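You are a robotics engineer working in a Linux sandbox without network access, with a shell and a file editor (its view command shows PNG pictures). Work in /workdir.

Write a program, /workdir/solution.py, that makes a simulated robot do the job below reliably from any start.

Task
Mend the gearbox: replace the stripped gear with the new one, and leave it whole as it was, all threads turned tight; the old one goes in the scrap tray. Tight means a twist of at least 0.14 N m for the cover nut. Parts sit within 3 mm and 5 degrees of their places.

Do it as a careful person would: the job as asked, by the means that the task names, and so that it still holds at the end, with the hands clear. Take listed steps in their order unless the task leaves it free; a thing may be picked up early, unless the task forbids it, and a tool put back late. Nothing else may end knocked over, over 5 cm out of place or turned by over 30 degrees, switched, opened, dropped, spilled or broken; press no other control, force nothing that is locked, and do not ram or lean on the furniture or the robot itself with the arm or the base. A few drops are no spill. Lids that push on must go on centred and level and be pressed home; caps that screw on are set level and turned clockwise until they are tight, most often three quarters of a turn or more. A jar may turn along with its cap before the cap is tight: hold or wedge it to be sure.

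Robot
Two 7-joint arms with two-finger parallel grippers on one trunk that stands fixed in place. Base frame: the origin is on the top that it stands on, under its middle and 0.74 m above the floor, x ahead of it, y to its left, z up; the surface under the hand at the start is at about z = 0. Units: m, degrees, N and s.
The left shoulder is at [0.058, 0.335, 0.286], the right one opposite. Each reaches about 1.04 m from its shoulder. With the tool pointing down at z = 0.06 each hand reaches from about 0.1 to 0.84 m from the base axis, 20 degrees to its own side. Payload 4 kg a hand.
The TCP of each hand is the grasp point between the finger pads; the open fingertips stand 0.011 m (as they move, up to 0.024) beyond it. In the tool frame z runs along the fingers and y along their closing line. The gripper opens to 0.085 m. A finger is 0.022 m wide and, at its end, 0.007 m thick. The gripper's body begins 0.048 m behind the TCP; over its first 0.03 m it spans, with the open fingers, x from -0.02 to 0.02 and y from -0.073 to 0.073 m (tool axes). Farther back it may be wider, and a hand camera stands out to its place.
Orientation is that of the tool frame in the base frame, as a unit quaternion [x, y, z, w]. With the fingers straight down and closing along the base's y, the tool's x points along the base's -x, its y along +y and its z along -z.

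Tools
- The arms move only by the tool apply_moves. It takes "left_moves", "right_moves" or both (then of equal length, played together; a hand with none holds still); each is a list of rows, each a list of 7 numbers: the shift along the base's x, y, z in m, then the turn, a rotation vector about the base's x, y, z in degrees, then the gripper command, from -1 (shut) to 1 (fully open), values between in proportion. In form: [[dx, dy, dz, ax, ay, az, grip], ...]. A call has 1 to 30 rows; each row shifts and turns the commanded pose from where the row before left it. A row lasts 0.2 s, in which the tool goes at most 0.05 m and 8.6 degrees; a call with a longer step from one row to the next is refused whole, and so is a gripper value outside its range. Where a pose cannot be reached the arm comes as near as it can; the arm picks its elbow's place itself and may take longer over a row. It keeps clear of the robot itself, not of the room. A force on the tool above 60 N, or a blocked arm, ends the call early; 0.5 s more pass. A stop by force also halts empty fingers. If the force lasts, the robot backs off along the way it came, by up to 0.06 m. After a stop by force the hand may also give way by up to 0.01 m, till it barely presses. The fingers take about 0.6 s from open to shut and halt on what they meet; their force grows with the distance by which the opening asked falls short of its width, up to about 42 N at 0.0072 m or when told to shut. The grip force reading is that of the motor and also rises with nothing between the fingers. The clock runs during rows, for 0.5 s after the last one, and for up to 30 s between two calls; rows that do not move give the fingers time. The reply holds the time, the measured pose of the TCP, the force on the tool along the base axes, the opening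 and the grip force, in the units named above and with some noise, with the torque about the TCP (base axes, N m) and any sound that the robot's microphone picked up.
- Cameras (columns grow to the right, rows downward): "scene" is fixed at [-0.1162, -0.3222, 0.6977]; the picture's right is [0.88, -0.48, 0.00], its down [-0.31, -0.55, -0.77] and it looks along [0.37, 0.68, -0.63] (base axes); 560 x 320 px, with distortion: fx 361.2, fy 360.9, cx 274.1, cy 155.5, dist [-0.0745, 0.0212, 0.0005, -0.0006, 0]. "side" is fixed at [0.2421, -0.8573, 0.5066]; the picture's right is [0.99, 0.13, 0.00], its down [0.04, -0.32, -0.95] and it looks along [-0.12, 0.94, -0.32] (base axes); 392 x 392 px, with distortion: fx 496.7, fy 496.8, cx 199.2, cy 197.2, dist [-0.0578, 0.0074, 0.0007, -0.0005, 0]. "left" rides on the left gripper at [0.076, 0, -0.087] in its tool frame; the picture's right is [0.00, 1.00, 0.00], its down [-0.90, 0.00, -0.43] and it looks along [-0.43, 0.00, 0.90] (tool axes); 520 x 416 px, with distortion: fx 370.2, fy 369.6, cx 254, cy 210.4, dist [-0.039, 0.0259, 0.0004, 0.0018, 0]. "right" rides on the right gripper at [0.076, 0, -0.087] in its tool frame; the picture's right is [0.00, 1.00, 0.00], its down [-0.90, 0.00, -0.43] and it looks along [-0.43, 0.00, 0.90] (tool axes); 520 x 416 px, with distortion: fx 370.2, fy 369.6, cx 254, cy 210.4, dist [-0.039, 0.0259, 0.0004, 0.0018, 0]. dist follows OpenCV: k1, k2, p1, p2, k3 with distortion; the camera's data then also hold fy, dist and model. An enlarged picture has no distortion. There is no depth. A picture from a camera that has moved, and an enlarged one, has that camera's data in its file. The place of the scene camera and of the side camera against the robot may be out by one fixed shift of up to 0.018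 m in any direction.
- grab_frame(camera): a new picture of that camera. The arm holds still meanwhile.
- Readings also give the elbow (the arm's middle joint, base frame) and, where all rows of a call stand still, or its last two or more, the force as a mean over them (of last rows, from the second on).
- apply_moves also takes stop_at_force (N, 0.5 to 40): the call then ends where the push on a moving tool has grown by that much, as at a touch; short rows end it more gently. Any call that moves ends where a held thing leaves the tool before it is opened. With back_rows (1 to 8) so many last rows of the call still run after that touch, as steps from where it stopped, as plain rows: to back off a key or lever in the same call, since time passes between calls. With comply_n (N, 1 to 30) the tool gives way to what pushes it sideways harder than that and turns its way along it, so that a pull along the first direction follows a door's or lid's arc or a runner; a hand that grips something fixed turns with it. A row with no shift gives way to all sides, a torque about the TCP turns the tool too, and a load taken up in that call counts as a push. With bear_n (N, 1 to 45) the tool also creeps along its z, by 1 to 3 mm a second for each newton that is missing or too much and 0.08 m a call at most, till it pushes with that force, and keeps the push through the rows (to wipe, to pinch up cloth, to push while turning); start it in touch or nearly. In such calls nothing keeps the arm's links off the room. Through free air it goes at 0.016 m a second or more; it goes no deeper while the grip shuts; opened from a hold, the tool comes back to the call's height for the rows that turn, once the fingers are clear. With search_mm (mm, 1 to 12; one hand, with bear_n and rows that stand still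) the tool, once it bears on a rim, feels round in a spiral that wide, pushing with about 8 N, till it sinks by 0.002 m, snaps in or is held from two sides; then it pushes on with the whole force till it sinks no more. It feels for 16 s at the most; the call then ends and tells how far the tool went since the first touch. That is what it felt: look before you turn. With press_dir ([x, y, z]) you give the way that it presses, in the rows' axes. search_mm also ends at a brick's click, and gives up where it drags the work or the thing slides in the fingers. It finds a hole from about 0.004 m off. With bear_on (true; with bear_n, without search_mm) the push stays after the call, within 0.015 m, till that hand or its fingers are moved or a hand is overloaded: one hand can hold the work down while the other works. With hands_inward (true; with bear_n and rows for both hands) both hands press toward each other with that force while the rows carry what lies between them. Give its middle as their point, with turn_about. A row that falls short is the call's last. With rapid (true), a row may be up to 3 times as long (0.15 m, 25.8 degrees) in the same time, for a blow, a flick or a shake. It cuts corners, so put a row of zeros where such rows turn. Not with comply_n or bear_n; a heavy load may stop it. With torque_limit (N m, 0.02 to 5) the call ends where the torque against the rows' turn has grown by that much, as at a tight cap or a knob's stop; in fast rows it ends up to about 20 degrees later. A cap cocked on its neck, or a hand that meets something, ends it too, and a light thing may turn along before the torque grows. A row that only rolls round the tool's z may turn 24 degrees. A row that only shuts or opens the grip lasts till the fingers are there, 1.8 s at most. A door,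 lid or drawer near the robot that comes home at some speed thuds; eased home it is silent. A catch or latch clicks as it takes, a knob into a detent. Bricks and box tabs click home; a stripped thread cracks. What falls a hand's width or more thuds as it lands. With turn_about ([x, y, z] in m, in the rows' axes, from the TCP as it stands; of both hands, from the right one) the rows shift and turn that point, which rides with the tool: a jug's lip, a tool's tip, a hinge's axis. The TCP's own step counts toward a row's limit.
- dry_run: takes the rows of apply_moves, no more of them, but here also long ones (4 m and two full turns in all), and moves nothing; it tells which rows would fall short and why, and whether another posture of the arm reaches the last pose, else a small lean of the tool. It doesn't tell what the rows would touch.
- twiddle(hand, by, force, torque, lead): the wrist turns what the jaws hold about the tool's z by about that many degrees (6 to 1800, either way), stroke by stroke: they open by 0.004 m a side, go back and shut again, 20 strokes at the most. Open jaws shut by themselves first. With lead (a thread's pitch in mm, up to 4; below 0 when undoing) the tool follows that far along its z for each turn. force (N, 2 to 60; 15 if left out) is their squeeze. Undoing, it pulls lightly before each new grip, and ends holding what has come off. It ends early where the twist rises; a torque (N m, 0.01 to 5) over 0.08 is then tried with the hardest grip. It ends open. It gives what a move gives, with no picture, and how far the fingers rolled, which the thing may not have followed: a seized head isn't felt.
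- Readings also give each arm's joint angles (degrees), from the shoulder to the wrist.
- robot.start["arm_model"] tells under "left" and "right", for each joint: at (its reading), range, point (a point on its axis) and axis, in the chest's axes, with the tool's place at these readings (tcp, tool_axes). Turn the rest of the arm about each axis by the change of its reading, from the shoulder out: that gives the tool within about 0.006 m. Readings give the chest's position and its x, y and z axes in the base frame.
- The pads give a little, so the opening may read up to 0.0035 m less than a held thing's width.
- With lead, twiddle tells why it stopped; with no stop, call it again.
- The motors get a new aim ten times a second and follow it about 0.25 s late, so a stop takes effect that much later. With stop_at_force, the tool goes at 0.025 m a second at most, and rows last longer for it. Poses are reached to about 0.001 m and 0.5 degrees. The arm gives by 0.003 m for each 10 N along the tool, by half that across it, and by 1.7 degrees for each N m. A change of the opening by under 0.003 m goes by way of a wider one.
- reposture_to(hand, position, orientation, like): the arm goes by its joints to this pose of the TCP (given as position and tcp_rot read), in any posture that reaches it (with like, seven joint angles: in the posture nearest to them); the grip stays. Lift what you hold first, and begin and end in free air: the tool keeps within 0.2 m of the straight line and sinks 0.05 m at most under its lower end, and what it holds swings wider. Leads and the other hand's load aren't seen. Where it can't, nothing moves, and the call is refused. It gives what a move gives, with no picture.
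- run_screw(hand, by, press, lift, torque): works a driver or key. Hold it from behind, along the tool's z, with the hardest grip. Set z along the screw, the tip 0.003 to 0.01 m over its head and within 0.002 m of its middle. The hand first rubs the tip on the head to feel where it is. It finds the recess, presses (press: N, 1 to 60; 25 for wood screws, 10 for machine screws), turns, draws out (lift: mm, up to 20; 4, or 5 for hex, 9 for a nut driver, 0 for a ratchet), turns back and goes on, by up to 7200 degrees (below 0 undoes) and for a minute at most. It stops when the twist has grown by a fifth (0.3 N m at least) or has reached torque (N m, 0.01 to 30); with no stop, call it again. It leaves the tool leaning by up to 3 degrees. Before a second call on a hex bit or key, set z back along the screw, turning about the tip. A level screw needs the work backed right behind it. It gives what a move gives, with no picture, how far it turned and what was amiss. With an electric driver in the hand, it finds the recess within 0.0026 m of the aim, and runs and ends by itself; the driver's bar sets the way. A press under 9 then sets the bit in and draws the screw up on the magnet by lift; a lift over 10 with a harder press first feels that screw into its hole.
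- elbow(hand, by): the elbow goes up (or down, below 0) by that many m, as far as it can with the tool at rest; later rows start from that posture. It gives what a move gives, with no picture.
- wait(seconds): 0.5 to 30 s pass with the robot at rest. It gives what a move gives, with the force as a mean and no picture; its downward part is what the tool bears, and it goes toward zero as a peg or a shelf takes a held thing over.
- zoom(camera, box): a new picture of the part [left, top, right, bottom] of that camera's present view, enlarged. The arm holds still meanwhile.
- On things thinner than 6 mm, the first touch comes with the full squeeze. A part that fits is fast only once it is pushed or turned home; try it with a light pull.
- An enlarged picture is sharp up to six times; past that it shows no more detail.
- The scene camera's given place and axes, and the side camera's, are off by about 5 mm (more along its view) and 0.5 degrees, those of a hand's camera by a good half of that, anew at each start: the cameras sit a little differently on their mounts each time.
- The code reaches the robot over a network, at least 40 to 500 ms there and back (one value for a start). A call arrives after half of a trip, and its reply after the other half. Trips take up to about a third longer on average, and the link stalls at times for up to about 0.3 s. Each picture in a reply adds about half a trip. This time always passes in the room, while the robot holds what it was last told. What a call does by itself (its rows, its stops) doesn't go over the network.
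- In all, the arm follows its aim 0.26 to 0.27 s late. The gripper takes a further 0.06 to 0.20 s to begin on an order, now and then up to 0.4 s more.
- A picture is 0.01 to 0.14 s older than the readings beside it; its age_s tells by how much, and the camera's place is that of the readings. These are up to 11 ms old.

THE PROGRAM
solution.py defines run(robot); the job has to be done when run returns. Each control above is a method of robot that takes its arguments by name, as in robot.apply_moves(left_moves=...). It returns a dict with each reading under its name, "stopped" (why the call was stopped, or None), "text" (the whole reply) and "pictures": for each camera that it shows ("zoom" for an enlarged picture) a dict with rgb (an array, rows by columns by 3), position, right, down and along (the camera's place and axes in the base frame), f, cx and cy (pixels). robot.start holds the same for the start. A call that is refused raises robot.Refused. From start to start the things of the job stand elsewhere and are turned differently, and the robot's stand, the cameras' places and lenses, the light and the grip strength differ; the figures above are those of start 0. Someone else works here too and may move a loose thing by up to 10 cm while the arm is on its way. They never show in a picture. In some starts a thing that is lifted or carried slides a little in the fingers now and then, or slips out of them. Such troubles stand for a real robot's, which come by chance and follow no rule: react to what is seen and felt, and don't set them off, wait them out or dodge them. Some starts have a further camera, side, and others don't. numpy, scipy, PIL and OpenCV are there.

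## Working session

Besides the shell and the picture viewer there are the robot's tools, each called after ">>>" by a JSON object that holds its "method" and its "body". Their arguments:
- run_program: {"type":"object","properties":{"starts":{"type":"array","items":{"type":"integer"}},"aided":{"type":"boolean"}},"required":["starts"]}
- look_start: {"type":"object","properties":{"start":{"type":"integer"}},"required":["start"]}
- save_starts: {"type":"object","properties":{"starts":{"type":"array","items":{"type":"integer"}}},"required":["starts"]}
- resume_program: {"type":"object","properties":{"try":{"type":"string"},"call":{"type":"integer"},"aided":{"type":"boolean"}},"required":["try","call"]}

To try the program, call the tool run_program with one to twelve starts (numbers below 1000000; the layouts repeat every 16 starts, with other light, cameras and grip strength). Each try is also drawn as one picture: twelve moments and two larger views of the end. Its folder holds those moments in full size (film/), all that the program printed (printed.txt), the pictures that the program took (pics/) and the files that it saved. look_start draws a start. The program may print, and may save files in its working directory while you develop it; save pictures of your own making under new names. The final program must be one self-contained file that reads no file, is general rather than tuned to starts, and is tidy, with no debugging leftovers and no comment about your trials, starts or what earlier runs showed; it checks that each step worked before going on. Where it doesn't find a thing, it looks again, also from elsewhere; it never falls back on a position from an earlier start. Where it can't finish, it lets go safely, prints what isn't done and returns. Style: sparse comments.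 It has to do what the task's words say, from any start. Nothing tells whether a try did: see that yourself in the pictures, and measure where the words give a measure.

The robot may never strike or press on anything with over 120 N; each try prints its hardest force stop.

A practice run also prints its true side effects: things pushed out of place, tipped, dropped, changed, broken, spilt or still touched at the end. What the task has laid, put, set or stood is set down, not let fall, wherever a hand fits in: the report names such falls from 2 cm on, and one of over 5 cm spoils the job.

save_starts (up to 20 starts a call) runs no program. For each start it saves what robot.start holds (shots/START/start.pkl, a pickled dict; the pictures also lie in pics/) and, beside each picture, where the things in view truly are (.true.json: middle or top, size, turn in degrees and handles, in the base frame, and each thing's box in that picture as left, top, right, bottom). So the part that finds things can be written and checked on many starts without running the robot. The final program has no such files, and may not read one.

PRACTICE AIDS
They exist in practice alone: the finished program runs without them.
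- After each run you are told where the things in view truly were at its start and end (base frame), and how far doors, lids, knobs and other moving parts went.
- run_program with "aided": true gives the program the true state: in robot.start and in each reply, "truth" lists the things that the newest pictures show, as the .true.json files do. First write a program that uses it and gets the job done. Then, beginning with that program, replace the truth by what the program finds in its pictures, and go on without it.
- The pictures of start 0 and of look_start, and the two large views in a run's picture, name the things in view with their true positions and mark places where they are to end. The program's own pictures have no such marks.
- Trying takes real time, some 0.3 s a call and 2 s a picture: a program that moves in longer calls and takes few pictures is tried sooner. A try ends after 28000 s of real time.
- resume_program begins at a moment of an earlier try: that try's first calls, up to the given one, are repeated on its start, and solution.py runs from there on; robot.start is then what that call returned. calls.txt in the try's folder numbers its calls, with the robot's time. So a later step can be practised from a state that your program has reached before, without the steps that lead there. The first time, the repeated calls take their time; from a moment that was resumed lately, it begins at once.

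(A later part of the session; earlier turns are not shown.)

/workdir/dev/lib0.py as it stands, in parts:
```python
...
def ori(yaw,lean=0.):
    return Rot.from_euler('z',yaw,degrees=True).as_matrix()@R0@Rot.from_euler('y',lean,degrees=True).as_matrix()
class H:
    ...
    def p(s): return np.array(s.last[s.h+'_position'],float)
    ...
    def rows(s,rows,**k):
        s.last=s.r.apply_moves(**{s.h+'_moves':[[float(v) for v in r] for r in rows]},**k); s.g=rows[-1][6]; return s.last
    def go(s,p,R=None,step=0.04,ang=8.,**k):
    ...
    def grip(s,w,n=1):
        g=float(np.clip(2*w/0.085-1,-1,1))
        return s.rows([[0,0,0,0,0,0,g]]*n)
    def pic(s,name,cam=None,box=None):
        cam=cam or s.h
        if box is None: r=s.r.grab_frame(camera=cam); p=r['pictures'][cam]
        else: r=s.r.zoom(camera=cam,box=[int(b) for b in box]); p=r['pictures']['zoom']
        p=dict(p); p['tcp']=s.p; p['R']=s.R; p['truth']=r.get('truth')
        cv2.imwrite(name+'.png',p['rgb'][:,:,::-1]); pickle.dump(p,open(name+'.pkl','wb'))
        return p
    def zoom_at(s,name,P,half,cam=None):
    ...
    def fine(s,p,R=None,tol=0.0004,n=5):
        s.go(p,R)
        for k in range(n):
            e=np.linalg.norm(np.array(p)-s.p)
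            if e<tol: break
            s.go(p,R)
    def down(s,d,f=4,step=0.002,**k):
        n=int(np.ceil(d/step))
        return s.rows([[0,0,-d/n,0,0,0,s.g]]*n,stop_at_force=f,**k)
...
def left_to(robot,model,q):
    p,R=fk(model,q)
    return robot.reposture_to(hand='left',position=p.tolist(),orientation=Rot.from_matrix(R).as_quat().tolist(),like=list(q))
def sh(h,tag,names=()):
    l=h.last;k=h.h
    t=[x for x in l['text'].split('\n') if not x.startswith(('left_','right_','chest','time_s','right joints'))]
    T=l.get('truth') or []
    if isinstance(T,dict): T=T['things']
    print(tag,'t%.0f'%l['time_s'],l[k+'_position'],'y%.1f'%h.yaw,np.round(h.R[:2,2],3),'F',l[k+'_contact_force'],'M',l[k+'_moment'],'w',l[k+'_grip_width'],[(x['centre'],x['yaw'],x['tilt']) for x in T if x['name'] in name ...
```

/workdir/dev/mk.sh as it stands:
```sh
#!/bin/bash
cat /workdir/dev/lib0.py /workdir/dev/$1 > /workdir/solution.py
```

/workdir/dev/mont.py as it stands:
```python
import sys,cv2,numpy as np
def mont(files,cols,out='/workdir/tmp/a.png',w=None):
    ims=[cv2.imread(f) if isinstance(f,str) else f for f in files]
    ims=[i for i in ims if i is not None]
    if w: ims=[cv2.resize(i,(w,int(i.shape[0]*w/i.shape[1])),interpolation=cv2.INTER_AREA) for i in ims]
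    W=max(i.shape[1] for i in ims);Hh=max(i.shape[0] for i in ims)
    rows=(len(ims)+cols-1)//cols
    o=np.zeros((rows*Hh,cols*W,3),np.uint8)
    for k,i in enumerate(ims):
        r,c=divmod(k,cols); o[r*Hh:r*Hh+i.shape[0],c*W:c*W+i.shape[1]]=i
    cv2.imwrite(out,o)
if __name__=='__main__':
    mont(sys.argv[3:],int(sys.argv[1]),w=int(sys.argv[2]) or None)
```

```bash
cd /workdir; cat > dev/e10.py <<'E'
def run(robot):
    h=H(robot); h.g=2*0.003/0.085-1; N=['clutch spindle','new gear']
    Z=[0,0,0,0,0,0,h.g]
    for yw in (90,84,78,72,66,60):
        h.fine([0.16,0.1733,0.103],ori(yw),tol=0.0006)
        h.rows([Z]*10,bear_n=5,comply_n=1.5); sh(h,'yaw %d'%yw,N)
        if h.p[2]>0.0955:
            for k in range(4):
                h.rows([[0,0,0,0,0,-1.5,h.g]]*4,bear_n=3,comply_n=1.5); sh(h,'    turn',N)
                if h.p[2]<0.0955: break
        if yw!=60: h.go([h.p[0],h.p[1],0.104])
    h.grip(0.03); h.go([0.16,0.173,0.13]); sh(h,'rel',N)
    h.go([0.16,0.24,0.13],ori(90)); h.zoom_at('d1',[0.16,0.19,0.05],0.045)
    h.go([0.257,0.041,0.11],ori(90)); h.grip(0.066); h.pic('c0')
    h.fine([0.255,0.041,0.04],ori(90,12)); h.down(0.025,2.5,0.001); sh(h,'touch',['gear cover','gearbox leaflet'])
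E
dev/mk.sh e10.py
```

```text
(no output)
```

>>> {"method": "resume_program", "body": {"try": "013_start13", "call": 318, "aided": true}}

```text
start 13: the program ran to its end; ended at 924 s after 64 calls; force stops 0; side effects: sg scrap is still touched; picture: runs/014_start13/film.png
truly, at the start (base frame, m): new gear middle [0.245, 0.164, 0.024], turned -144.0 degrees; clutch spindle middle [0.16, 0.173, 0.057], turned -90.0 degrees; gear cover middle [0.16, 0.19, 0.058], turned -90.0 degrees; cover nut middle [0.16, 0.228, 0.069], turned -90.0 degrees; stripped gear middle [0.16, 0.197, 0.046], turned -90.0 degrees; scrap tray top [0.169, 0.017, 0.004], turned -91.0 degrees; gearbox leaflet middle [0.384, 0.19, 0.133], turned -90.0 degrees; scrap tray middle [0.169, 0.017, 0.013], turned -91.0 degrees; former cheek middle [0.213, -0.192, 0.02], turned -88.0 degrees; gear block middle [0.17, 0.335, 0.009], turned -90.0 degrees; coil former leaflet middle [0.384, -0.36, 0.133], turned -90.0 degrees; former cheek middle [0.125, -0.192, 0.02], turned -90.0 degrees; cheek rest middle [0.125, -0.192, 0.009], turned -90.0 degrees
truly, at the end (base frame, m): new gear middle [0.16, 0.197, 0.046], turned -137.0 degrees; clutch spindle middle [0.173, 0.17, 0.053], turned -132.0 degrees; gear cover middle [0.257, 0.041, 0.004], turned -90.0 degrees; cover nut middle [0.249, 0.269, 0.007], turned 11.0 degrees; stripped gear middle [0.17, 0.018, 0.028], turned -90.0 degrees; scrap tray top [0.169, 0.017, 0.004], turned -91.0 degrees; scrap tray middle [0.169, 0.017, 0.013], turned -91.0 degrees; gearbox leaflet middle [0.387, 0.191, 0.133], turned -89.0 degrees; former cheek middle [0.213, -0.192, 0.02], turned -88.0 degrees; former cheek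 middle [0.125, -0.192, 0.02], turned -90.0 degrees; cheek rest middle [0.125, -0.192, 0.009], turned -90.0 degrees; gear block middle [0.17, 0.335, 0.009], turned -90.0 degrees; former cheek middle [0.037, -0.192, 0.02], turned -92.0 degrees; coil former leaflet middle [0.384, -0.36, 0.133], turned -90.0 degrees; narrow wedge middle [0.011, 0.966, 0.026], turned -90.0 degrees; narrow wedge middle [0.047, 0.966, 0.026], turned -90.0 degrees
 F [-0.6, -0.7, 3.2] M [0.03, 0.02, 0.03] w 0.01 [([0.16, 0.197, 0.046], -137.0, 0), ([0.162, 0.178, 0.064], -126.0, 3)] 
    turn t885 [0.1594, 0.1731, 0.0988] y47.9 [-0.001  0.006] F [-0.8, 1.0, 3.1] M [0.04, 0.05, -0.02] w 0.01 [([0.16, 0.197, 0.046], -137.0, 0), ([0.163, 0.177, 0.064], -132.0, 3)] 
yaw 66 t891 [0.1598, 0.1736, 0.0988] y66.5 [ 0.001 -0.002] F [-0.1, -0.5, 3.5] M [0.03, 0.05, 0.0] w 0.01 [([0.16, 0.197, 0.046], -137.0, 0), ([0.162, 0.178, 0.064], -113.0, 3)] 
    turn t892 [0.16, 0.1735, 0.0988] y60.5 [-0.002 -0.004] F [-0.8, 1.5, 3.0] M [0.03, -0.01, 0.0] w 0.01 [([0.16, 0.197, 0.046], -137.0, 0), ([0.162, 0.178, 0.064], -119.0, 3)] 
    turn t894 [0.1601, 0.1737, 0.0988] y54.5 [-0.004 -0.   ] F [-0.3, 0.1, 2.8] M [0.01, 0.05, 0.0] w 0.01 [([0.16, 0.197, 0.046], -137.0, 0), ([0.163, 0.178, 0.064], -125.0, 3)] 
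    turn t895 [0.1599, 0.1736, 0.0988] y48.7 [-0.003  0.003] F [-0.9, 0.0, 2.3] M [0.05, 0.07, 0.01] w 0.01 [([0.16, 0.197, 0.046], -137.0, 0), ([0.163, 0.178, 0.064], -131.0, 3)] 
    turn t897 [0.1599, 0.1736, 0.0988] y42.6 [-0.001  0.002] F [-1.1, 0.6, 2.0] M [0.02, 0.03, -0.01] w 0.01 [([0.16, 0.197, 0.046], -137.0, 0), ([0.164, 0.177, 0.064], -137.0, 3)] 
yaw 60 t903 [0.16, 0.1732, 0.0988] y60.1 [ 0.001 -0.002] F [-0.6, -0.8, 3.7] M [-0.08, -0.01, -0.01] w 0.01 [([0.16, 0.197, 0.046], -137.0, 0), ([0.163, 0.177, 0.064], -120.0, 3)] 
    turn t904 [0.1597, 0.1735, 0.0988] y54.4 [ 0.001 -0.002] F [0.8, 0.0, 3.6] M [0.1, -0.02, 0.01] w 0.01 [([0.16, 0.197, 0.046], -137.0, 0), ([0.163, 0.177, 0.064], -125.0, 3)] 
    turn t906 [0.1593, 0.1735, 0.0987] y48.2 [-0.001  0.002] F [0.7, 0.2, 3.2] M [0.0, -0.01, 0.0] w 0.01 [([0.16, 0.197, 0.046], -137.0, 0), ([0.163, 0.177, 0.064], -132.0, 3)] 
    turn t907 [0.1597, 0.1731, 0.0987] y42.5 [-0.005  0.002] F [1.0, 0.5, 2.8] M [0.05, -0.03, 0.01] w 0.01 [([0.16, 0.197, 0.046], -137.0, 0), ([0.163, 0.177, 0.064], -137.0, 3)] 
    turn t909 [0.1595, 0.1733, 0.0987] y36.1 [-0.006  0.   ] F [0.2, -0.2, 2.9] M [0.06, 0.01, 0.01] w 0.01 [([0.16, 0.197, 0.046], -137.0, 0), ([0.164, 0.176, 0.064], -144.0, 4)] 
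rel t911 [0.159, 0.1729, 0.1305] y36.1 [-0.007  0.002] F [-0.5, -0.9, -0.7] M [-0.01, 0.05, 0.02] w 0.0296 [([0.16, 0.197, 0.046], -137.0, 0), ([0.173, 0.17, 0.053], -132.0, 53)] 
touch t924 [0.2545, 0.0412, 0.0372] y90.0 [-0.004 -0.21 ] F [-0.6, 0.1, 0.3] M [-0.01, 0.01, -0.01] w 0.0668 [([0.257, 0.041, 0.004], -90.0, 0), ([0.387, 0.191, 0.133], -89.0, 0)] stopped in row 5 (right hand): F
```

```bash
cd /workdir/runs/014_start13; head -12 printed.txt; sed -n '/ 83[4-9]/,+22p' calls.txt | head -24 | tr '\n' ';'; python3 ../../dev/mont.py 2 0 d1.png c0.png
```

```text
yaw 90 t844 [0.1593, 0.1732, 0.0988] y89.6 [0.006 0.003] F [-0.1, -0.7, 4.4] M [-0.06, -0.02, 0.03] w 0.01 [([0.16, 0.198, 0.046], -143.0, 0), ([0.159, 0.178, 0.064], -90.0, 3)] 
    turn t846 [0.1598, 0.1731, 0.0988] y83.9 [0.004 0.001] F [0.5, -0.9, 3.8] M [-0.01, 0.05, 0.01] w 0.01 [([0.16, 0.197, 0.046], -142.0, 0), ([0.16, 0.178, 0.064], -96.0, 3)] 
    turn t847 [0.1599, 0.1734, 0.0988] y77.8 [0.002 0.001] F [-0.6, -0.2, 3.1] M [0.0, 0.0, -0.01] w 0.01 [([0.16, 0.197, 0.046], -142.0, 0), ([0.161, 0.179, 0.064], -102.0, 3)] 
    turn t849 [0.1595, 0.1731, 0.0988] y71.8 [0.004 0.001] F [0.2, -0.4, 2.2] M [0.02, -0.01, -0.02] w 0.01 [([0.16, 0.197, 0.046], -142.0, 0), ([0.161, 0.178, 0.064], -108.0, 3)] 
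    turn t850 [0.1592, 0.1735, 0.0987] y65.8 [0.006 0.002] F [-1.1, -0.2, 3.3] M [0.03, 0.02, 0.02] w 0.01 [([0.16, 0.197, 0.046], -142.0, 0), ([0.162, 0.178, 0.064], -114.0, 3)] 
yaw 84 t856 [0.1603, 0.1737, 0.0987] y83.8 [ 0.001 -0.004] F [1.2, -1.4, 4.4] M [-0.06, -0.01, 0.01] w 0.01 [([0.16, 0.197, 0.046], -143.0, 0), ([0.161, 0.179, 0.064], -96.0, 3)] 
    turn t858 [0.16, 0.1736, 0.0987] y78.0 [ 0.003 -0.   ] F [0.0, -0.4, 2.7] M [-0.01, 0.02, -0.01] w 0.01 [([0.16, 0.197, 0.046], -143.0, 0), ([0.161, 0.179, 0.064], -102.0, 3)] 
    turn t859 [0.16, 0.1738, 0.0987] y72.0 [-0.002 -0.001] F [-0.5, -0.5, 3.5] M [-0.01, 0.04, -0.05] w 0.01 [([0.16, 0.198, 0.046], -142.0, 1), ([0.162, 0.179, 0.064], -108.0, 3)] 
    turn t860 [0.1596, 0.1738, 0.0989] y66.0 [ 0.004 -0.002] F [-0.6, 0.4, 2.6] M [0.0, 0.08, -0.02] w 0.01 [([0.16, 0.197, 0.046], -141.0, 0), ([0.162, 0.179, 0.064], -114.0, 3)] 
    turn t862 [0.1598, 0.1733, 0.0989] y60.0 [0.002 0.001] F [-0.4, -0.3, 3.6] M [-0.06, 0.06, 0.03] w 0.01 [([0.16, 0.197, 0.046], -140.0, 0), ([0.162, 0.178, 0.064], -120.0, 3)] 
yaw 78 t867 [0.1597, 0.1734, 0.0988] y77.9 [ 0.001 -0.004] F [-0.2, -0.7, 5.8] M [-0.07, 0.0, -0.01] w 0.01 [([0.16, 0.197, 0.046], -140.0, 0), ([0.161, 0.179, 0.064], -102.0, 3)] 
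    turn t868 [0.1595, 0.1735, 0.0988] y72.0 [-0.003 -0.002] F [-0.3, -0.7, 1.9] M [0.06, 0.02, 0.01] w 0.01 [([0.16, 0.198, 0.046], -140.0, 1), ([0.161, 0.179, 0.064], -108.0, 3)] 
317 835.0 s apply_moves;318 835.9 s apply_moves;319 836.8 s apply_moves;320 837.7 s apply_moves;321 838.6 s apply_moves;322 839.5 s apply_moves;323 840.5 s apply_moves;324 841.4 s apply_moves;325 844.1 s apply_moves;326 845.6 s apply_moves;327 847.1 s apply_moves;328 848.6 s apply_moves;329 850.1 s apply_moves;330 851.0 s apply_moves;331 852.4 s apply_moves;332 853.3 s apply_moves;333 856.0 s apply_moves;334 857.5 s apply_moves;335 859.0 s apply_moves;336 860.5 s apply_moves;337 862.0 s apply_moves;338 863.0 s apply_moves;339 864.3 s apply_moves;
```

View /workdir/tmp/a.png

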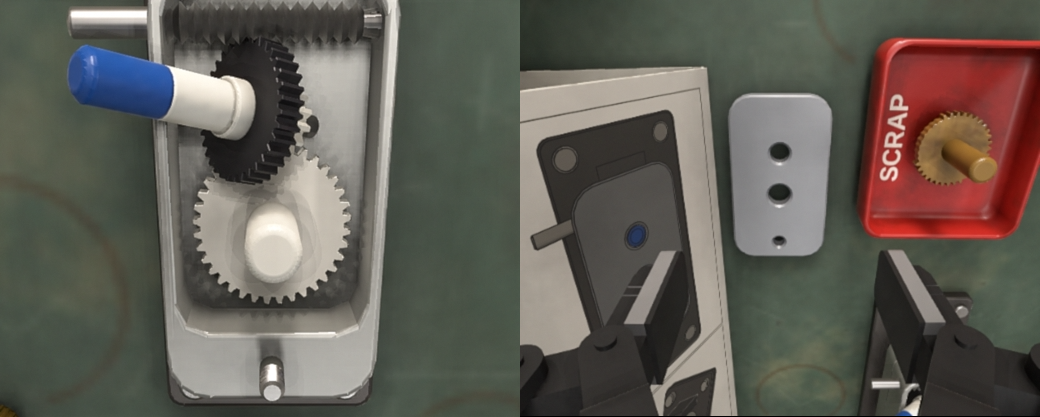

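```bash
cd /workdir; cat >> dev/lib0.py <<'E'
def T(h,name):
    t=h.last.get('truth') or []
    if isinstance(t,dict): t=t['things']
    return [x for x in t if x['name']==name][0]
E
cat > dev/e10.py <<'E'
def run(robot):
    h=H(robot); h.g=2*0.003/0.085-1; N=['clutch spindle','new gear']
    Z=[0,0,0,0,0,0,h.g]
    sh(h,'begin',N+['cover nut'])
    h.pic('p0')
    for yw in (90,84,78,72,66,60):
        h.go([0.16,0.1733,0.104],ori(yw)); off=np.array(T(h,'clutch spindle')['centre'])-h.p
        h.fine([0.16-off[0],0.173-off[1],0.103],ori(yw),tol=0.0006); sh(h,'pre',N)
        h.rows([Z]*10,bear_n=5,comply_n=1.5); sh(h,'yaw %d'%yw,N)
        if T(h,'clutch spindle')['centre'][2]>0.058:
            for k in range(4):
                h.rows([[0,0,0,0,0,-1.5,h.g]]*4,bear_n=3,comply_n=1.5); sh(h,'    turn',N)
                if T(h,'clutch spindle')['centre'][2]<0.058: break
        if yw!=60: h.go([h.p[0],h.p[1],0.104])
    if T(h,'clutch spindle')['centre'][2]>0.058: return
    h.grip(0.03); h.go([0.16,0.173,0.13]); sh(h,'rel',N)
    h.go([0.16,0.24,0.13],ori(90)); h.zoom_at('d1',[0.16,0.19,0.05],0.045)
    h.go([0.257,0.041,0.11],ori(90)); h.grip(0.062)
    h.fine([0.257,0.041,0.045],ori(90,0)); h.down(0.03,2.5,0.001); sh(h,'touch',['gear cover','gearbox leaflet'])
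E
dev/mk.sh e10.py
```

```text
(no output)
```

>>> {"method": "resume_program", "body": {"try": "013_start13", "call": 318, "aided": true}}

```text
start 13: the program ran to its end; ended at 891 s after 42 calls; force stops 0; side effects: sg leaflet is still touched; picture: runs/015_start13/film.png
truly, at the start (base frame, m): new gear middle [0.245, 0.164, 0.024], turned -144.0 degrees; clutch spindle middle [0.16, 0.173, 0.057], turned -90.0 degrees; gear cover middle [0.16, 0.19, 0.058], turned -90.0 degrees; cover nut middle [0.16, 0.228, 0.069], turned -90.0 degrees; stripped gear middle [0.16, 0.197, 0.046], turned -90.0 degrees; scrap tray top [0.169, 0.017, 0.004], turned -91.0 degrees; gearbox leaflet middle [0.384, 0.19, 0.133], turned -90.0 degrees; scrap tray middle [0.169, 0.017, 0.013], turned -91.0 degrees; former cheek middle [0.213, -0.192, 0.02], turned -88.0 degrees; gear block middle [0.17, 0.335, 0.009], turned -90.0 degrees; coil former leaflet middle [0.384, -0.36, 0.133], turned -90.0 degrees; former cheek middle [0.125, -0.192, 0.02], turned -90.0 degrees; cheek rest middle [0.125, -0.192, 0.009], turned -90.0 degrees
truly, at the end (base frame, m): new gear middle [0.16, 0.197, 0.046], turned -139.0 degrees; clutch spindle middle [0.16, 0.173, 0.057], turned -120.0 degrees; gear cover middle [0.257, 0.041, 0.004], turned -90.0 degrees; cover nut middle [0.249, 0.269, 0.007], turned 11.0 degrees; stripped gear middle [0.17, 0.018, 0.028], turned -90.0 degrees; scrap tray top [0.169, 0.017, 0.004], turned -91.0 degrees; scrap tray middle [0.169, 0.017, 0.013], turned -91.0 degrees; gearbox leaflet middle [0.387, 0.191, 0.133], turned -89.0 degrees; former cheek middle [0.213, -0.192, 0.02], turned -88.0 degrees; former cheek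 middle [0.125, -0.192, 0.02], turned -90.0 degrees; cheek rest middle [0.125, -0.192, 0.009], turned -90.0 degrees; gear block middle [0.17, 0.335, 0.009], turned -90.0 degrees; former cheek middle [0.037, -0.192, 0.02], turned -92.0 degrees; coil former leaflet middle [0.384, -0.36, 0.133], turned -90.0 degrees; narrow wedge middle [0.011, 0.966, 0.026], turned -90.0 degrees; narrow wedge middle [0.047, 0.966, 0.026], turned -90.0 degrees
0, 0)] 
pre t838 [0.1598, 0.1676, 0.1026] y90.0 [0.001 0.004] F [0.8, 0.8, -0.4] M [0.02, 0.01, 0.04] w 0.01 [([0.16, 0.197, 0.046], -139.0, 0), ([0.16, 0.173, 0.067], -90.0, 1)] 
yaw 90 t841 [0.1599, 0.1676, 0.0918] y90.0 [0.001 0.001] F [0.1, -1.9, 6.4] M [-0.08, -0.03, 0.0] w 0.01 [([0.16, 0.197, 0.046], -139.0, 0), ([0.16, 0.173, 0.057], -90.0, 1)] 
pre t844 [0.1599, 0.1671, 0.1027] y84.1 [-0.001 -0.001] F [0.6, -0.5, 0.3] M [-0.02, -0.01, 0.03] w 0.01 [([0.16, 0.197, 0.046], -138.0, 0), ([0.16, 0.173, 0.067], -96.0, 1)] 
yaw 84 t847 [0.1597, 0.1677, 0.0918] y84.1 [-0.    -0.003] F [0.3, -1.6, 6.9] M [-0.04, -0.03, 0.0] w 0.01 [([0.16, 0.197, 0.046], -138.0, 0), ([0.16, 0.173, 0.057], -96.0, 1)] 
pre t852 [0.1584, 0.1676, 0.1032] y78.1 [0.    0.003] F [0.8, 0.5, 1.2] M [0.0, -0.02, -0.02] w 0.01 [([0.16, 0.197, 0.046], -139.0, 0), ([0.16, 0.173, 0.068], -102.0, 1)] 
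yaw 78 t854 [0.1586, 0.1678, 0.0919] y78.1 [0.    0.003] F [0.1, -1.2, 4.0] M [-0.03, -0.03, 0.0] w 0.01 [([0.16, 0.197, 0.046], -139.0, 0), ([0.16, 0.173, 0.057], -102.0, 1)] 
pre t862 [0.1588, 0.1677, 0.1024] y72.0 [0.    0.003] F [-0.4, 0.0, -0.3] M [-0.02, -0.01, 0.03] w 0.01 [([0.16, 0.197, 0.046], -140.0, 0), ([0.161, 0.173, 0.067], -108.0, 1)] 
yaw 72 t865 [0.1585, 0.1677, 0.0919] y72.0 [0.003 0.002] F [-0.7, -2.1, 6.8] M [-0.06, -0.01, 0.0] w 0.01 [([0.16, 0.197, 0.046], -140.0, 0), ([0.16, 0.173, 0.057], -108.0, 1)] 
pre t867 [0.1575, 0.1684, 0.1032] y65.9 [0.001 0.003] F [-0.1, 0.7, -0.7] M [0.01, 0.02, 0.01] w 0.01 [([0.16, 0.197, 0.046], -139.0, 0), ([0.16, 0.173, 0.068], -114.0, 1)] 
yaw 66 t870 [0.1574, 0.1682, 0.0919] y65.9 [0.002 0.001] F [0.8, -1.4, 4.7] M [-0.04, -0.03, -0.02] w 0.01 [([0.16, 0.197, 0.046], -139.0, 0), ([0.16, 0.173, 0.057], -114.0, 1)] 
pre t873 [0.1577, 0.1682, 0.1029] y59.9 [0. 0.] F [-0.4, 0.0, -0.5] M [-0.02, -0.02, 0.01] w 0.01 [([0.16, 0.197, 0.046], -139.0, 0), ([0.161, 0.173, 0.068], -120.0, 1)] 
yaw 60 t876 [0.1576, 0.1682, 0.092] y59.7 [0. 0.] F [-0.4, -1.1, 4.6] M [-0.02, 0.01, 0.0] w 0.01 [([0.16, 0.197, 0.046], -139.0, 0), ([0.16, 0.173, 0.057], -120.0, 1)] 
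rel t878 [0.1603, 0.174, 0.1263] y59.7 [-0.001  0.002] F [0.1, 0.0, 0.6] M [-0.01, -0.03, -0.04] w 0.0295 [([0.16, 0.197, 0.046], -139.0, 0), ([0.16, 0.173, 0.057], -120.0, 0)] 
touch t891 [0.2566, 0.0415, 0.0302] y89.9 [0.001 0.001] F [0.7, -0.2, 0.0] M [-0.01, -0.02, -0.04] w 0.0624 [([0.257, 0.041, 0.004], -90.0, 0), ([0.387, 0.191, 0.133], -89.0, 0)] stopped in row 18 (right hand): F
```

```bash
cd /workdir/runs/015_start13; tail -1 calls.txt; head -14 printed.txt
```

```text
360 890.6 s apply_moves
begin t836 [0.1625, 0.1652, 0.1113] y89.2 [0.098 0.015] F [-0.1, -0.1, 0.2] M [-0.01, 0.01, 0.0] w 0.01 [([0.16, 0.197, 0.046], -140.0, 0), ([0.166, 0.171, 0.076], -91.0, 6), ([0.249, 0.269, 0.007], 11.0, 0)] 
pre t838 [0.1598, 0.1676, 0.1026] y90.0 [0.001 0.004] F [0.8, 0.8, -0.4] M [0.02, 0.01, 0.04] w 0.01 [([0.16, 0.197, 0.046], -139.0, 0), ([0.16, 0.173, 0.067], -90.0, 1)] 
yaw 90 t841 [0.1599, 0.1676, 0.0918] y90.0 [0.001 0.001] F [0.1, -1.9, 6.4] M [-0.08, -0.03, 0.0] w 0.01 [([0.16, 0.197, 0.046], -139.0, 0), ([0.16, 0.173, 0.057], -90.0, 1)] 
pre t844 [0.1599, 0.1671, 0.1027] y84.1 [-0.001 -0.001] F [0.6, -0.5, 0.3] M [-0.02, -0.01, 0.03] w 0.01 [([0.16, 0.197, 0.046], -138.0, 0), ([0.16, 0.173, 0.067], -96.0, 1)] 
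yaw 84 t847 [0.1597, 0.1677, 0.0918] y84.1 [-0.    -0.003] F [0.3, -1.6, 6.9] M [-0.04, -0.03, 0.0] w 0.01 [([0.16, 0.197, 0.046], -138.0, 0), ([0.16, 0.173, 0.057], -96.0, 1)] 
pre t852 [0.1584, 0.1676, 0.1032] y78.1 [0.    0.003] F [0.8, 0.5, 1.2] M [0.0, -0.02, -0.02] w 0.01 [([0.16, 0.197, 0.046], -139.0, 0), ([0.16, 0.173, 0.068], -102.0, 1)] 
yaw 78 t854 [0.1586, 0.1678, 0.0919] y78.1 [0.    0.003] F [0.1, -1.2, 4.0] M [-0.03, -0.03, 0.0] w 0.01 [([0.16, 0.197, 0.046], -139.0, 0), ([0.16, 0.173, 0.057], -102.0, 1)] 
pre t862 [0.1588, 0.1677, 0.1024] y72.0 [0.    0.003] F [-0.4, 0.0, -0.3] M [-0.02, -0.01, 0.03] w 0.01 [([0.16, 0.197, 0.046], -140.0, 0), ([0.161, 0.173, 0.067], -108.0, 1)] 
yaw 72 t865 [0.1585, 0.1677, 0.0919] y72.0 [0.003 0.002] F [-0.7, -2.1, 6.8] M [-0.06, -0.01, 0.0] w 0.01 [([0.16, 0.197, 0.046], -140.0, 0), ([0.16, 0.173, 0.057], -108.0, 1)] 
pre t867 [0.1575, 0.1684, 0.1032] y65.9 [0.001 0.003] F [-0.1, 0.7, -0.7] M [0.01, 0.02, 0.01] w 0.01 [([0.16, 0.197, 0.046], -139.0, 0), ([0.16, 0.173, 0.068], -114.0, 1)] 
yaw 66 t870 [0.1574, 0.1682, 0.0919] y65.9 [0.002 0.001] F [0.8, -1.4, 4.7] M [-0.04, -0.03, -0.02] w 0.01 [([0.16, 0.197, 0.046], -139.0, 0), ([0.16, 0.173, 0.057], -114.0, 1)] 
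pre t873 [0.1577, 0.1682, 0.1029] y59.9 [0. 0.] F [-0.4, 0.0, -0.5] M [-0.02, -0.02, 0.01] w 0.01 [([0.16, 0.197, 0.046], -139.0, 0), ([0.161, 0.173, 0.068], -120.0, 1)] 
yaw 60 t876 [0.1576, 0.1682, 0.092] y59.7 [0. 0.] F [-0.4, -1.1, 4.6] M [-0.02, 0.01, 0.0] w 0.01 [([0.16, 0.197, 0.046], -139.0, 0), ([0.16, 0.173, 0.057], -120.0, 1)] 
rel t878 [0.1603, 0.174, 0.1263] y59.7 [-0.001  0.002] F [0.1, 0.0, 0.6] M [-0.01, -0.03, -0.04] w 0.0295 [([0.16, 0.197, 0.046], -139.0, 0), ([0.16, 0.173, 0.057], -120.0, 0)] 
```

```bash
cd /workdir; cat > dev/e11.py <<'E'
def G(w): return 2*w/0.085-1
def run(robot):
    h=H(robot); m=robot.start['arm_model']['left']; N=['cover nut']
    for j1 in (-50,-90,-130,-165): h.last=left_to(robot,m,[j1,15,0,80,0,85,-90])
    h.go([0.25,0.05,0.31],ori(0)); h.go([0.19,0.14,0.18],ori(0)); h.grip(0.03)
    for k in range(2): h.rows([[0,0,0,0,0,-21,h.g]]*6)
    h.go([0.16,0.228,0.11],ori(-252)); z=0.088
    Z=lambda g:[0,0,0,0,0,0,g]
    tot=0
    for k in range(30):
        h.fine([0.16,0.228,z],ori(-252),tol=0.0007)
        g=G(0.013)
        h.rows([Z(g),[0,0,0.0015,0,0,0,g]]+[[0,0,0,0,0,24,g]]*6+[Z(g)]*2); tot+=144
        sh(h,'s%d'%tot,N)
        if k<3: print(h.last['right_joint angles'],h.last['text'].split('chest axes')[1][60:])
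        if k>3 and h.last['right_contact_force'][2]>-1.5:
            z0=h.p[2]; h.rows([[0,0,0.001,0,0,0,g]]*4,stop_at_force=4); sh(h,'  pull',N)
            if not h.last['stopped']: break
        g=G(0.028); z+=0.0004
        h.rows([Z(g),[0,0,z-h.p[2],0,0,0,g]]+[[0,0,0,0,0,-24,g]]*6)
    h.go([0.16,0.228,0.115]); sh(h,'off',N)
    h.fine([0.16,0.228,0.101],ori(-108)); sh(h,'over',N)
    h.rows([Z(h.g)]*8,bear_n=4,comply_n=1.5); sh(h,'on',N)
    tot=0
    for k in range(22):
        g=G(0.013)
        if k<2: h.rows([[0,0,0,0,0,-8,g]]*18,bear_n=4,comply_n=2,torque_limit=0.1)
        else:
            h.rows([Z(g)]); h.rows([[0,0,0,0,0,-24 if k<14 else -8,g]]*(6 if k<14 else 18),torque_limit=0.1)
        sh(h,'t%d'%k,N)
        if h.last['stopped']: break
        z=h.p[2]-(0.0004 if k>=2 else 0); g=G(0.028)
        h.rows([Z(g)]+[[0,0,0,0,0,24,g]]*6); h.fine([0.16,0.228,z],ori(-108),tol=0.0007)
    h.last=robot.wait(seconds=0.5); sh(h,'w',N)
    for k in range(8):
        h.rows([[0,0,0,0,0,-2,g],Z(g),Z(g),Z(g)]); sh(h,'  inc',N)
        if abs(h.last['right_moment'][2])>0.3: break
    h.grip(0.03); h.go([0.16,0.228,0.12]); sh(h,'end',N)
E
dev/mk.sh e11.py
```

```text
(no output)
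```

>>> {"method": "run_program", "body": {"starts": [13], "aided": true}}

```text
start 13: the program ran to its end; ended at 306 s after 165 calls; force stops 0; side effects: none; picture: runs/016_start13/film.png
truly, at the start (base frame, m): new gear middle [0.245, 0.164, 0.024], turned -144.0 degrees; clutch spindle middle [0.16, 0.173, 0.057], turned -90.0 degrees; gear cover middle [0.16, 0.19, 0.058], turned -90.0 degrees; cover nut middle [0.16, 0.228, 0.069], turned -90.0 degrees; stripped gear middle [0.16, 0.197, 0.046], turned -90.0 degrees; scrap tray top [0.169, 0.017, 0.004], turned -91.0 degrees; gearbox leaflet middle [0.384, 0.19, 0.133], turned -90.0 degrees; scrap tray middle [0.169, 0.017, 0.013], turned -91.0 degrees; former cheek middle [0.213, -0.192, 0.02], turned -88.0 degrees; gear block middle [0.17, 0.335, 0.009], turned -90.0 degrees; coil former leaflet middle [0.384, -0.36, 0.133], turned -90.0 degrees; former cheek middle [0.125, -0.192, 0.02], turned -90.0 degrees; cheek rest middle [0.125, -0.192, 0.009], turned -90.0 degrees
truly, at the end (base frame, m): new gear middle [0.245, 0.164, 0.024], turned -144.0 degrees; clutch spindle middle [0.159, 0.172, 0.057], turned -90.0 degrees; gear cover middle [0.159, 0.19, 0.058], turned -92.0 degrees; cover nut middle [0.16, 0.228, 0.07], turned 23.0 degrees; stripped gear middle [0.16, 0.197, 0.046], turned -96.0 degrees; scrap tray top [0.169, 0.017, 0.004], turned -91.0 degrees; gear block middle [0.17, 0.335, 0.009], turned -90.0 degrees; gearbox leaflet middle [0.384, 0.19, 0.133], turned -90.0 degrees; scrap tray middle [0.169, 0.017, 0.013], turned -91.0 degrees; former cheek middle [0.125, -0.192, 0.02], turned -90.0 degrees; former cheek middle [0.213, -0.192, 0.02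], turned -88.0 degrees; cheek rest middle [0.125, -0.192, 0.009], turned -90.0 degrees; former cheek middle [0.037, -0.192, 0.02], turned -92.0 degrees
3], -82.0, 0)] 
t5 t233 [0.16, 0.2272, 0.0886] y107.4 [-0.003 -0.   ] F [2.8, -0.8, 0.2] M [0.0, 0.1, 0.0] w 0.02 [([0.16, 0.228, 0.073], 134.0, 0)] 
t6 t241 [0.1599, 0.2269, 0.088] y107.5 [0.001 0.002] F [-0.4, -5.3, 0.5] M [-0.03, 0.0, 0.0] w 0.0197 [([0.16, 0.228, 0.072], -11.0, 0)] 
t7 t254 [0.1601, 0.2266, 0.0873] y108.0 [ 0.003 -0.002] F [1.4, -3.1, -0.1] M [-0.03, 0.1, 0.01] w 0.0194 [([0.16, 0.228, 0.072], -155.0, 0)] 
t8 t263 [0.16, 0.227, 0.0863] y107.2 [-0.    -0.007] F [1.2, -3.7, -0.3] M [-0.03, 0.07, -0.01] w 0.0202 [([0.16, 0.228, 0.071], 60.0, 0)] 
t9 t273 [0.16, 0.2267, 0.0864] y107.7 [ 0.003 -0.002] F [0.1, -6.9, 2.1] M [-0.1, 0.1, 0.0] w 0.02 [([0.16, 0.228, 0.071], -84.0, 0)] 
t10 t280 [0.1602, 0.2265, 0.0863] y107.4 [ 0.001 -0.006] F [1.3, -3.4, 0.2] M [0.02, 0.05, 0.03] w 0.0202 [([0.16, 0.228, 0.071], 132.0, 0)] 
t11 t291 [0.1601, 0.2275, 0.0863] y157.9 [-0.002  0.002] F [-1.3, -0.8, 1.1] M [-0.01, 0.0, 0.0] w 0.0198 [([0.16, 0.228, 0.07], 39.0, 0)] stopped in row 5 (right hand): the torque grew by the amount asked; the commanded pose is now the measured one
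w t292 [0.1601, 0.2275, 0.0863] y157.9 [-0.004  0.003] F [0.1, -0.6, -0.1] M [0.01, 0.0, -0.01] w 0.0198 [([0.16, 0.228, 0.07], 39.0, 0)] 
  inc t293 [0.1601, 0.2275, 0.0863] y155.9 [-0.002  0.002] F [-0.8, -0.5, 0.4] M [0.01, -0.03, 0.0] w 0.0198 [([0.16, 0.228, 0.07], 37.0, 0)] 
  inc t295 [0.1601, 0.2275, 0.0863] y153.7 [-0.003  0.003] F [-0.7, -0.3, 0.6] M [-0.01, -0.01, -0.01] w 0.0198 [([0.16, 0.228, 0.07], 35.0, 0)] 
  inc t296 [0.1601, 0.2275, 0.0863] y151.8 [-0.001  0.002] F [0.4, -0.6, 0.0] M [0.02, 0.05, 0.01] w 0.0198 [([0.16, 0.228, 0.07], 33.0, 0)] 
  inc t298 [0.1601, 0.2275, 0.0863] y149.7 [-0.001  0.002] F [0.0, -0.3, 0.9] M [0.01, -0.01, 0.01] w 0.0198 [([0.16, 0.228, 0.07], 31.0, 0)] 
  inc t300 [0.16, 0.2275, 0.0863] y147.8 [-0.002  0.001] F [1.5, -2.3, 0.4] M [-0.03, -0.05, -0.02] w 0.0198 [([0.16, 0.228, 0.07], 29.0, 0)] 
  inc t301 [0.16, 0.2275, 0.0863] y145.6 [ 0. -0.] F [2.6, -2.0, 0.8] M [-0.03, -0.05, 0.02] w 0.0198 [([0.16, 0.228, 0.07], 27.0, 0)] 
  inc t302 [0.16, 0.2275, 0.0863] y143.9 [ 0.002 -0.001] F [-0.1, 0.0, 0.2] M [-0.05, -0.05, 0.03] w 0.0198 [([0.16, 0.228, 0.07], 25.0, 0)] 
  inc t304 [0.16, 0.2275, 0.0863] y141.6 [ 0. -0.] F [0.1, 0.1, 0.2] M [0.01, 0.0, 0.0] w 0.0198 [([0.16, 0.228, 0.07], 23.0, 0)] 
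end t306 [0.1599, 0.228, 0.1207] y141.6 [-0.001  0.003] F [0.4, 0.5, -0.2] M [0.0, 0.03, 0.0] w 0.0304 [([0.16, 0.228, 0.07], 23.0, 0)]
```

```bash
cd /workdir/runs/016_start13; tail -1 calls.txt; head -36 printed.txt | sed 's/0\.16, 0\.228, //'
```

```text
165 306.1 s apply_moves
s144 t29 [0.1596, 0.2271, 0.0888] y-107.2 [ 0.001 -0.004] F [-3.8, -4.8, 0.5] M [-0.12, -0.08, 0.0] w 0.02 [([0.069], 54.0, 0)] 
[54.4, 59.1, -54.5, 76.0, 48.4, 69.2, -39.4] 
s288 t39 [0.16, 0.2276, 0.0895] y-107.4 [0.002 0.001] F [-3.2, 1.0, -0.8] M [-0.04, -0.11, 0.01] w 0.0202 [([0.07], -162.0, 0)] 
[54.2, 59.0, -54.8, 76.2, 48.7, 69.0, -39.8] 
s432 t48 [0.1599, 0.2275, 0.0886] y-108.0 [-0.001  0.004] F [-3.2, -1.7, -3.3] M [-0.04, -0.06, -0.06] w 0.02 [([0.07], -18.0, 0)] 
[54.2, 58.9, -54.4, 76.5, 48.4, 68.4, -40.2] 
s576 t61 [0.1599, 0.2268, 0.09] y-107.6 [-0.001  0.002] F [-1.3, -2.3, -2.4] M [-0.03, -0.1, 0.02] w 0.0202 [([0.071], 128.0, 0)] 
s720 t69 [0.1599, 0.227, 0.0901] y-107.4 [0.002 0.001] F [-3.7, -0.8, -3.0] M [-0.09, -0.05, 0.02] w 0.02 [([0.071], -87.0, 0)] 
s864 t82 [0.1597, 0.2273, 0.0914] y-107.5 [ 0.001 -0.002] F [-3.2, -2.1, -3.3] M [-0.08, -0.06, 0.01] w 0.02 [([0.071], 57.0, 0)] 
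s1008 t91 [0.1597, 0.2273, 0.0909] y-107.7 [ 0.002 -0.003] F [-2.9, -3.9, -2.3] M [-0.11, -0.06, 0.0] w 0.0201 [([0.072], -158.0, 0)] 
s1152 t104 [0.1596, 0.2267, 0.0912] y-107.4 [ 0.003 -0.008] F [-2.0, -6.4, -2.1] M [-0.07, 0.06, -0.01] w 0.02 [([0.072], -13.0, 0)] 
s1296 t112 [0.1601, 0.2283, 0.0913] y-108.0 [0.004 0.008] F [0.5, 3.4, -1.1] M [0.08, -0.13, -0.01] w 0.02 [([0.073], 131.0, 0)] 
  pull t114 [0.1601, 0.2283, 0.0913] y-108.0 [0.004 0.008] F [-0.3, 0.4, 0.7] M [-0.01, 0.01, 0.01] w 0.02 [([0.073], 131.0, 0)] stopped in row 3 (right hand): F
s1440 t122 [0.1597, 0.2272, 0.0925] y-107.8 [ 0.001 -0.004] F [-0.5, -1.3, -1.0] M [0.04, 0.0, -0.06] w 0.0203 [([0.073], -85.0, 0)] 
  pull t123 [0.1597, 0.2272, 0.0925] y-107.8 [ 0.001 -0.004] F [-0.3, -0.1, -0.2] M [0.0, -0.01, 0.01] w 0.0203 [([0.073], -85.0, 0)] stopped in row 3 (right hand): F
s1584 t131 [0.0924] y-107.5 [-0.001  0.002] F [-4.0, -0.1, -1.7] M [-0.07, -0.09, -0.01] w 0.0196 [([0.16, 0.228, 0.073], 59.0, 0)] 
s1728 t138 [0.1596, 0.2274, 0.0927] y-107.4 [0.003 0.002] F [-3.1, -2.3, -4.0] M [-0.04, -0.01, -0.04] w 0.0198 [([0.074], -157.0, 0)] 
s1872 t146 [0.16, 0.2274, 0.0928] y-107.8 [-0.001  0.004] F [-3.1, -2.6, -4.0] M [-0.13, -0.04, -0.01] w 0.0202 [([0.074], -12.0, 0)] 
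s2016 t156 [0.1597, 0.227, 0.0937] y-107.5 [ 0.002 -0.003] F [-3.6, -6.4, -0.3] M [-0.06, 0.01, 0.07] w 0.0198 [([0.075], 133.0, 0)] 
  pull t157 [0.1597, 0.227, 0.0937] y-107.2 [ 0.002 -0.003] F [-2.7, -4.2, -0.1] M [-0.09, 0.0, 0.04] w 0.0198 [([0.075], 133.0, 0)] stopped in row 4 (right hand): F
s2160 t172 [0.1602, 0.2275, 0.0962] y-107.8 [-0.004  0.005] F [0.1, 0.0, -0.6] M [0.04, -0.01, 0.01] w 0.02 [([0.078], -83.0, 0)] 
  pull t173 [0.1592, 0.229, 0.0987] y-108.0 [-0.005  0.004] F [-0.2, 1.1, 0.1] M [-0.02, -0.01, -0.03] w 0.02 [([0.159, 0.229, 0.08], -83.0, 0)] 
off t174 [0.16, 0.2273, 0.1149] y-108.0 [-0.005  0.004] F [0.8, -0.5, -0.2] M [0.0, 0.0, -0.05] w 0.02 [([0.097], -83.0, 0)] 
over t178 [0.1602, 0.2277, 0.101] y-107.8 [-0.001 -0.006] F [-0.7, 0.0, 0.2] M [0.01, 0.01, -0.02] w 0.02 [([0.083], -83.0, 0)] 
on t180 [0.16, 0.2273, 0.0933] y-107.8 [-0.001 -0.006] F [0.0, -1.6, 3.2] M [-0.09, 0.09, 0.01] w 0.02 [([0.075], -84.0, 0)] 
t0 t185 [0.16, 0.2277, 0.0929] y108.2 [-0.003  0.012] F [0.6, -0.3, 2.8] M [0.06, -0.08, -0.01] w 0.02 [([0.075], 133.0, 0)] 
t1 t194 [0.1597, 0.2277, 0.0915] y107.8 [0.002 0.003] F [2.0, 0.3, 4.0] M [-0.04, 0.02, 0.03] w 0.02 [([0.074], -10.0, 0)] 
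t2 t201 [0.1601, 0.2272, 0.0908] y107.6 [-0.002  0.001] F [1.3, -2.7, 1.0] M [0.05, -0.04, 0.03] w 0.0199 [([0.074], -154.0, 0)] 
t3 t212 [0.1601, 0.2273, 0.0897] y107.5 [0.003 0.   ] F [-0.1, -4.4, -0.1] M [-0.03, 0.05, 0.03] w 0.0201 [([0.073], 62.0, 0)] 
t4 t225 [0.1601, 0.227, 0.0893] y108.0 [-0.003  0.002] F [0.9, 0.1, -0.2] M [0.03, 0.01, -0.01] w 0.0203 [([0.073], -82.0, 0)] 
t5 t233 [0.16, 0.2272, 0.0886] y107.4 [-0.003 -0.   ] F [2.8, -0.8, 0.2] M [0.0, 0.1, 0.0] w 0.02 [([0.073], 134.0, 0)] 
t6 t241 [0.1599, 0.2269, 0.088] y107.5 [0.001 0.002] F [-0.4, -5.3, 0.5] M [-0.03, 0.0, 0.0] w 0.0197 [([0.072], -11.0, 0)] 
t7 t254 [0.1601, 0.2266, 0.0873] y108.0 [ 0.003 -0.002] F [1.4, -3.1, -0.1] M [-0.03, 0.1, 0.01] w 0.0194 [([0.072], -155.0, 0)] 
t8 t263 [0.16, 0.227, 0.0863] y107.2 [-0.    -0.007] F [1.2, -3.7, -0.3] M [-0.03, 0.07, -0.01] w 0.0202 [([0.071], 60.0, 0)] 
t9 t273 [0.16, 0.2267, 0.0864] y107.7 [ 0.003 -0.002] F [0.1, -6.9, 2.1] M [-0.1, 0.1, 0.0] w 0.02 [([0.071], -84.0, 0)] 
t10 t280 [0.1602, 0.2265, 0.0863] y107.4 [ 0.001 -0.006] F [1.3, -3.4, 0.2] M [0.02, 0.05, 0.03] w 0.0202 [([0.071], 132.0, 0)] 
```

```bash
cd /workdir; cat > dev/e12.py <<'E'
def G(w): return 2*w/0.085-1
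def run(robot):
    h=H(robot); N=['cover nut','gear cover']; h.g=G(0.026)
    Z=lambda g:[0,0,0,0,0,0,g]
    h.go([0.16,0.228,0.11],ori(-130)); sh(h,'b',N)
    for k in range(6):
        h.fine([0.16,0.228,0.089],ori(-130),tol=0.0006); g=-1
        h.rows([Z(g)]); h.rows([[0,0,0,0,0,-4,g]]*30,torque_limit=0.12); sh(h,'t',N)
        if h.last['stopped']: break
        g=G(0.026); h.rows([Z(g)]+[[0,0,0,0,0,20,g]]*6)
    for k in range(22):
        h.rows([[0,0,0,0,0,-2 if k<12 else -5,g],Z(g),Z(g),Z(g)]); sh(h,'  inc',N[:1]); 
E
dev/mk.sh e12.py
```

```text
(no output)
```

>>> {"method": "resume_program", "body": {"try": "016_start13", "call": 165, "aided": true}}

```text
start 13: the program ran to its end; ended at 400 s after 53 calls; force stops 0; side effects: sg nut is still touched; picture: runs/017_start13/film.png
truly, at the start (base frame, m): new gear middle [0.245, 0.164, 0.024], turned -144.0 degrees; clutch spindle middle [0.16, 0.173, 0.057], turned -90.0 degrees; gear cover middle [0.16, 0.19, 0.058], turned -90.0 degrees; cover nut middle [0.16, 0.228, 0.069], turned -90.0 degrees; stripped gear middle [0.16, 0.197, 0.046], turned -90.0 degrees; scrap tray top [0.169, 0.017, 0.004], turned -91.0 degrees; gearbox leaflet middle [0.384, 0.19, 0.133], turned -90.0 degrees; scrap tray middle [0.169, 0.017, 0.013], turned -91.0 degrees; former cheek middle [0.213, -0.192, 0.02], turned -88.0 degrees; gear block middle [0.17, 0.335, 0.009], turned -90.0 degrees; coil former leaflet middle [0.384, -0.36, 0.133], turned -90.0 degrees; former cheek middle [0.125, -0.192, 0.02], turned -90.0 degrees; cheek rest middle [0.125, -0.192, 0.009], turned -90.0 degrees
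truly, at the end (base frame, m): new gear middle [0.245, 0.164, 0.024], turned -144.0 degrees; clutch spindle middle [0.157, 0.173, 0.057], turned -89.0 degrees; gear cover middle [0.158, 0.19, 0.058], turned -94.0 degrees; cover nut middle [0.16, 0.228, 0.069], turned -105.0 degrees; stripped gear middle [0.159, 0.197, 0.047], turned -89.0 degrees; scrap tray top [0.169, 0.017, 0.004], turned -91.0 degrees; gear block middle [0.17, 0.335, 0.009], turned -90.0 degrees; gearbox leaflet middle [0.384, 0.19, 0.133], turned -90.0 degrees; scrap tray middle [0.169, 0.017, 0.013], turned -91.0 degrees; former cheek middle [0.125, -0.192, 0.02], turned -90.0 degrees; former cheek middle [0.213, -0.192, 0.02], turned -88.0 degrees; cheek rest middle [0.125, -0.192, 0.009], turned -90.0 degrees; former cheek middle [0.037, -0.192, 0.02], turned -92.0 degrees
0.2] M [0.02, -0.02, 0.11] w 0.02 [([0.16, 0.228, 0.069], -97.0, 0)] 
  inc t375 [0.1599, 0.2276, 0.0886] y154.1 [-0.003 -0.003] F [-1.1, -2.9, 1.0] M [0.04, 0.06, 0.1] w 0.02 [([0.16, 0.228, 0.069], -98.0, 0)] 
  inc t376 [0.1601, 0.2275, 0.0886] y152.1 [-0.005 -0.005] F [-0.5, -3.1, 0.6] M [0.02, 0.06, 0.08] w 0.02 [([0.16, 0.228, 0.069], -98.0, 0)] 
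  inc t378 [0.1602, 0.2275, 0.0886] y150.2 [-0.005 -0.005] F [-0.6, -0.3, -1.0] M [-0.01, -0.01, 0.21] w 0.02 [([0.16, 0.228, 0.069], -99.0, 0)] 
  inc t379 [0.1602, 0.2274, 0.0886] y148.0 [-0.005 -0.003] F [-0.3, 0.6, -0.3] M [0.04, 0.01, 0.12] w 0.02 [([0.16, 0.228, 0.069], -100.0, 0)] 
  inc t381 [0.1603, 0.2274, 0.0886] y146.2 [-0.006 -0.005] F [0.0, -2.8, 0.1] M [0.02, 0.03, 0.11] w 0.02 [([0.16, 0.228, 0.069], -100.0, 0)] 
  inc t382 [0.1601, 0.2275, 0.0886] y144.0 [-0.006 -0.004] F [-0.8, -0.2, 0.1] M [0.11, -0.06, 0.2] w 0.02 [([0.16, 0.228, 0.069], -101.0, 0)] 
  inc t385 [0.1602, 0.2274, 0.0886] y142.0 [-0.006 -0.004] F [-0.4, 0.9, -0.1] M [0.11, -0.15, 0.11] w 0.02 [([0.16, 0.228, 0.069], -101.0, 0)] 
  inc t386 [0.1599, 0.2276, 0.0886] y137.1 [-0.005 -0.002] F [0.2, 1.3, 0.6] M [-0.04, -0.06, 0.15] w 0.02 [([0.16, 0.228, 0.069], -102.0, 0)] 
  inc t388 [0.16, 0.2275, 0.0887] y131.9 [-0.003 -0.003] F [1.7, -0.7, -0.2] M [0.02, -0.09, 0.08] w 0.02 [([0.16, 0.228, 0.069], -103.0, 0)] 
  inc t389 [0.1595, 0.2281, 0.0887] y127.2 [-0.004 -0.003] F [1.1, 0.7, -0.3] M [0.06, -0.1, 0.17] w 0.02 [([0.16, 0.228, 0.069], -103.0, 0)] 
  inc t391 [0.1595, 0.2282, 0.0887] y122.1 [-0.002  0.001] F [-0.3, 0.2, 0.0] M [0.03, -0.02, 0.19] w 0.02 [([0.16, 0.228, 0.069], -103.0, 0)] 
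  inc t392 [0.1597, 0.2279, 0.0888] y117.2 [-0.003  0.002] F [1.1, 3.2, -0.9] M [0.08, 0.01, 0.13] w 0.02 [([0.16, 0.228, 0.069], -103.0, 0)] 
  inc t394 [0.1598, 0.228, 0.0889] y112.2 [-0.004  0.001] F [0.4, 0.4, 0.1] M [0.04, 0.03, 0.07] w 0.02 [([0.16, 0.228, 0.069], -104.0, 0)] 
  inc t395 [0.1598, 0.2279, 0.0889] y107.1 [-0.004  0.001] F [0.9, 0.7, -0.1] M [0.02, 0.04, 0.03] w 0.02 [([0.16, 0.228, 0.069], -104.0, 0)] 
  inc t397 [0.1599, 0.2278, 0.089] y102.0 [-0.004  0.001] F [0.2, 0.1, -0.4] M [0.11, -0.07, 0.19] w 0.02 [([0.16, 0.228, 0.069], -104.0, 0)] 
  inc t398 [0.16, 0.2279, 0.089] y97.2 [-0.004  0.001] F [0.3, 0.4, 0.6] M [0.08, -0.05, 0.12] w 0.02 [([0.16, 0.228, 0.069], -104.0, 0)] 
  inc t400 [0.16, 0.2278, 0.0891] y92.1 [-0.006  0.003] F [0.7, -0.3, 0.7] M [0.01, 0.12, 0.04] w 0.02 [([0.16, 0.228, 0.069], -105.0, 0)]
```

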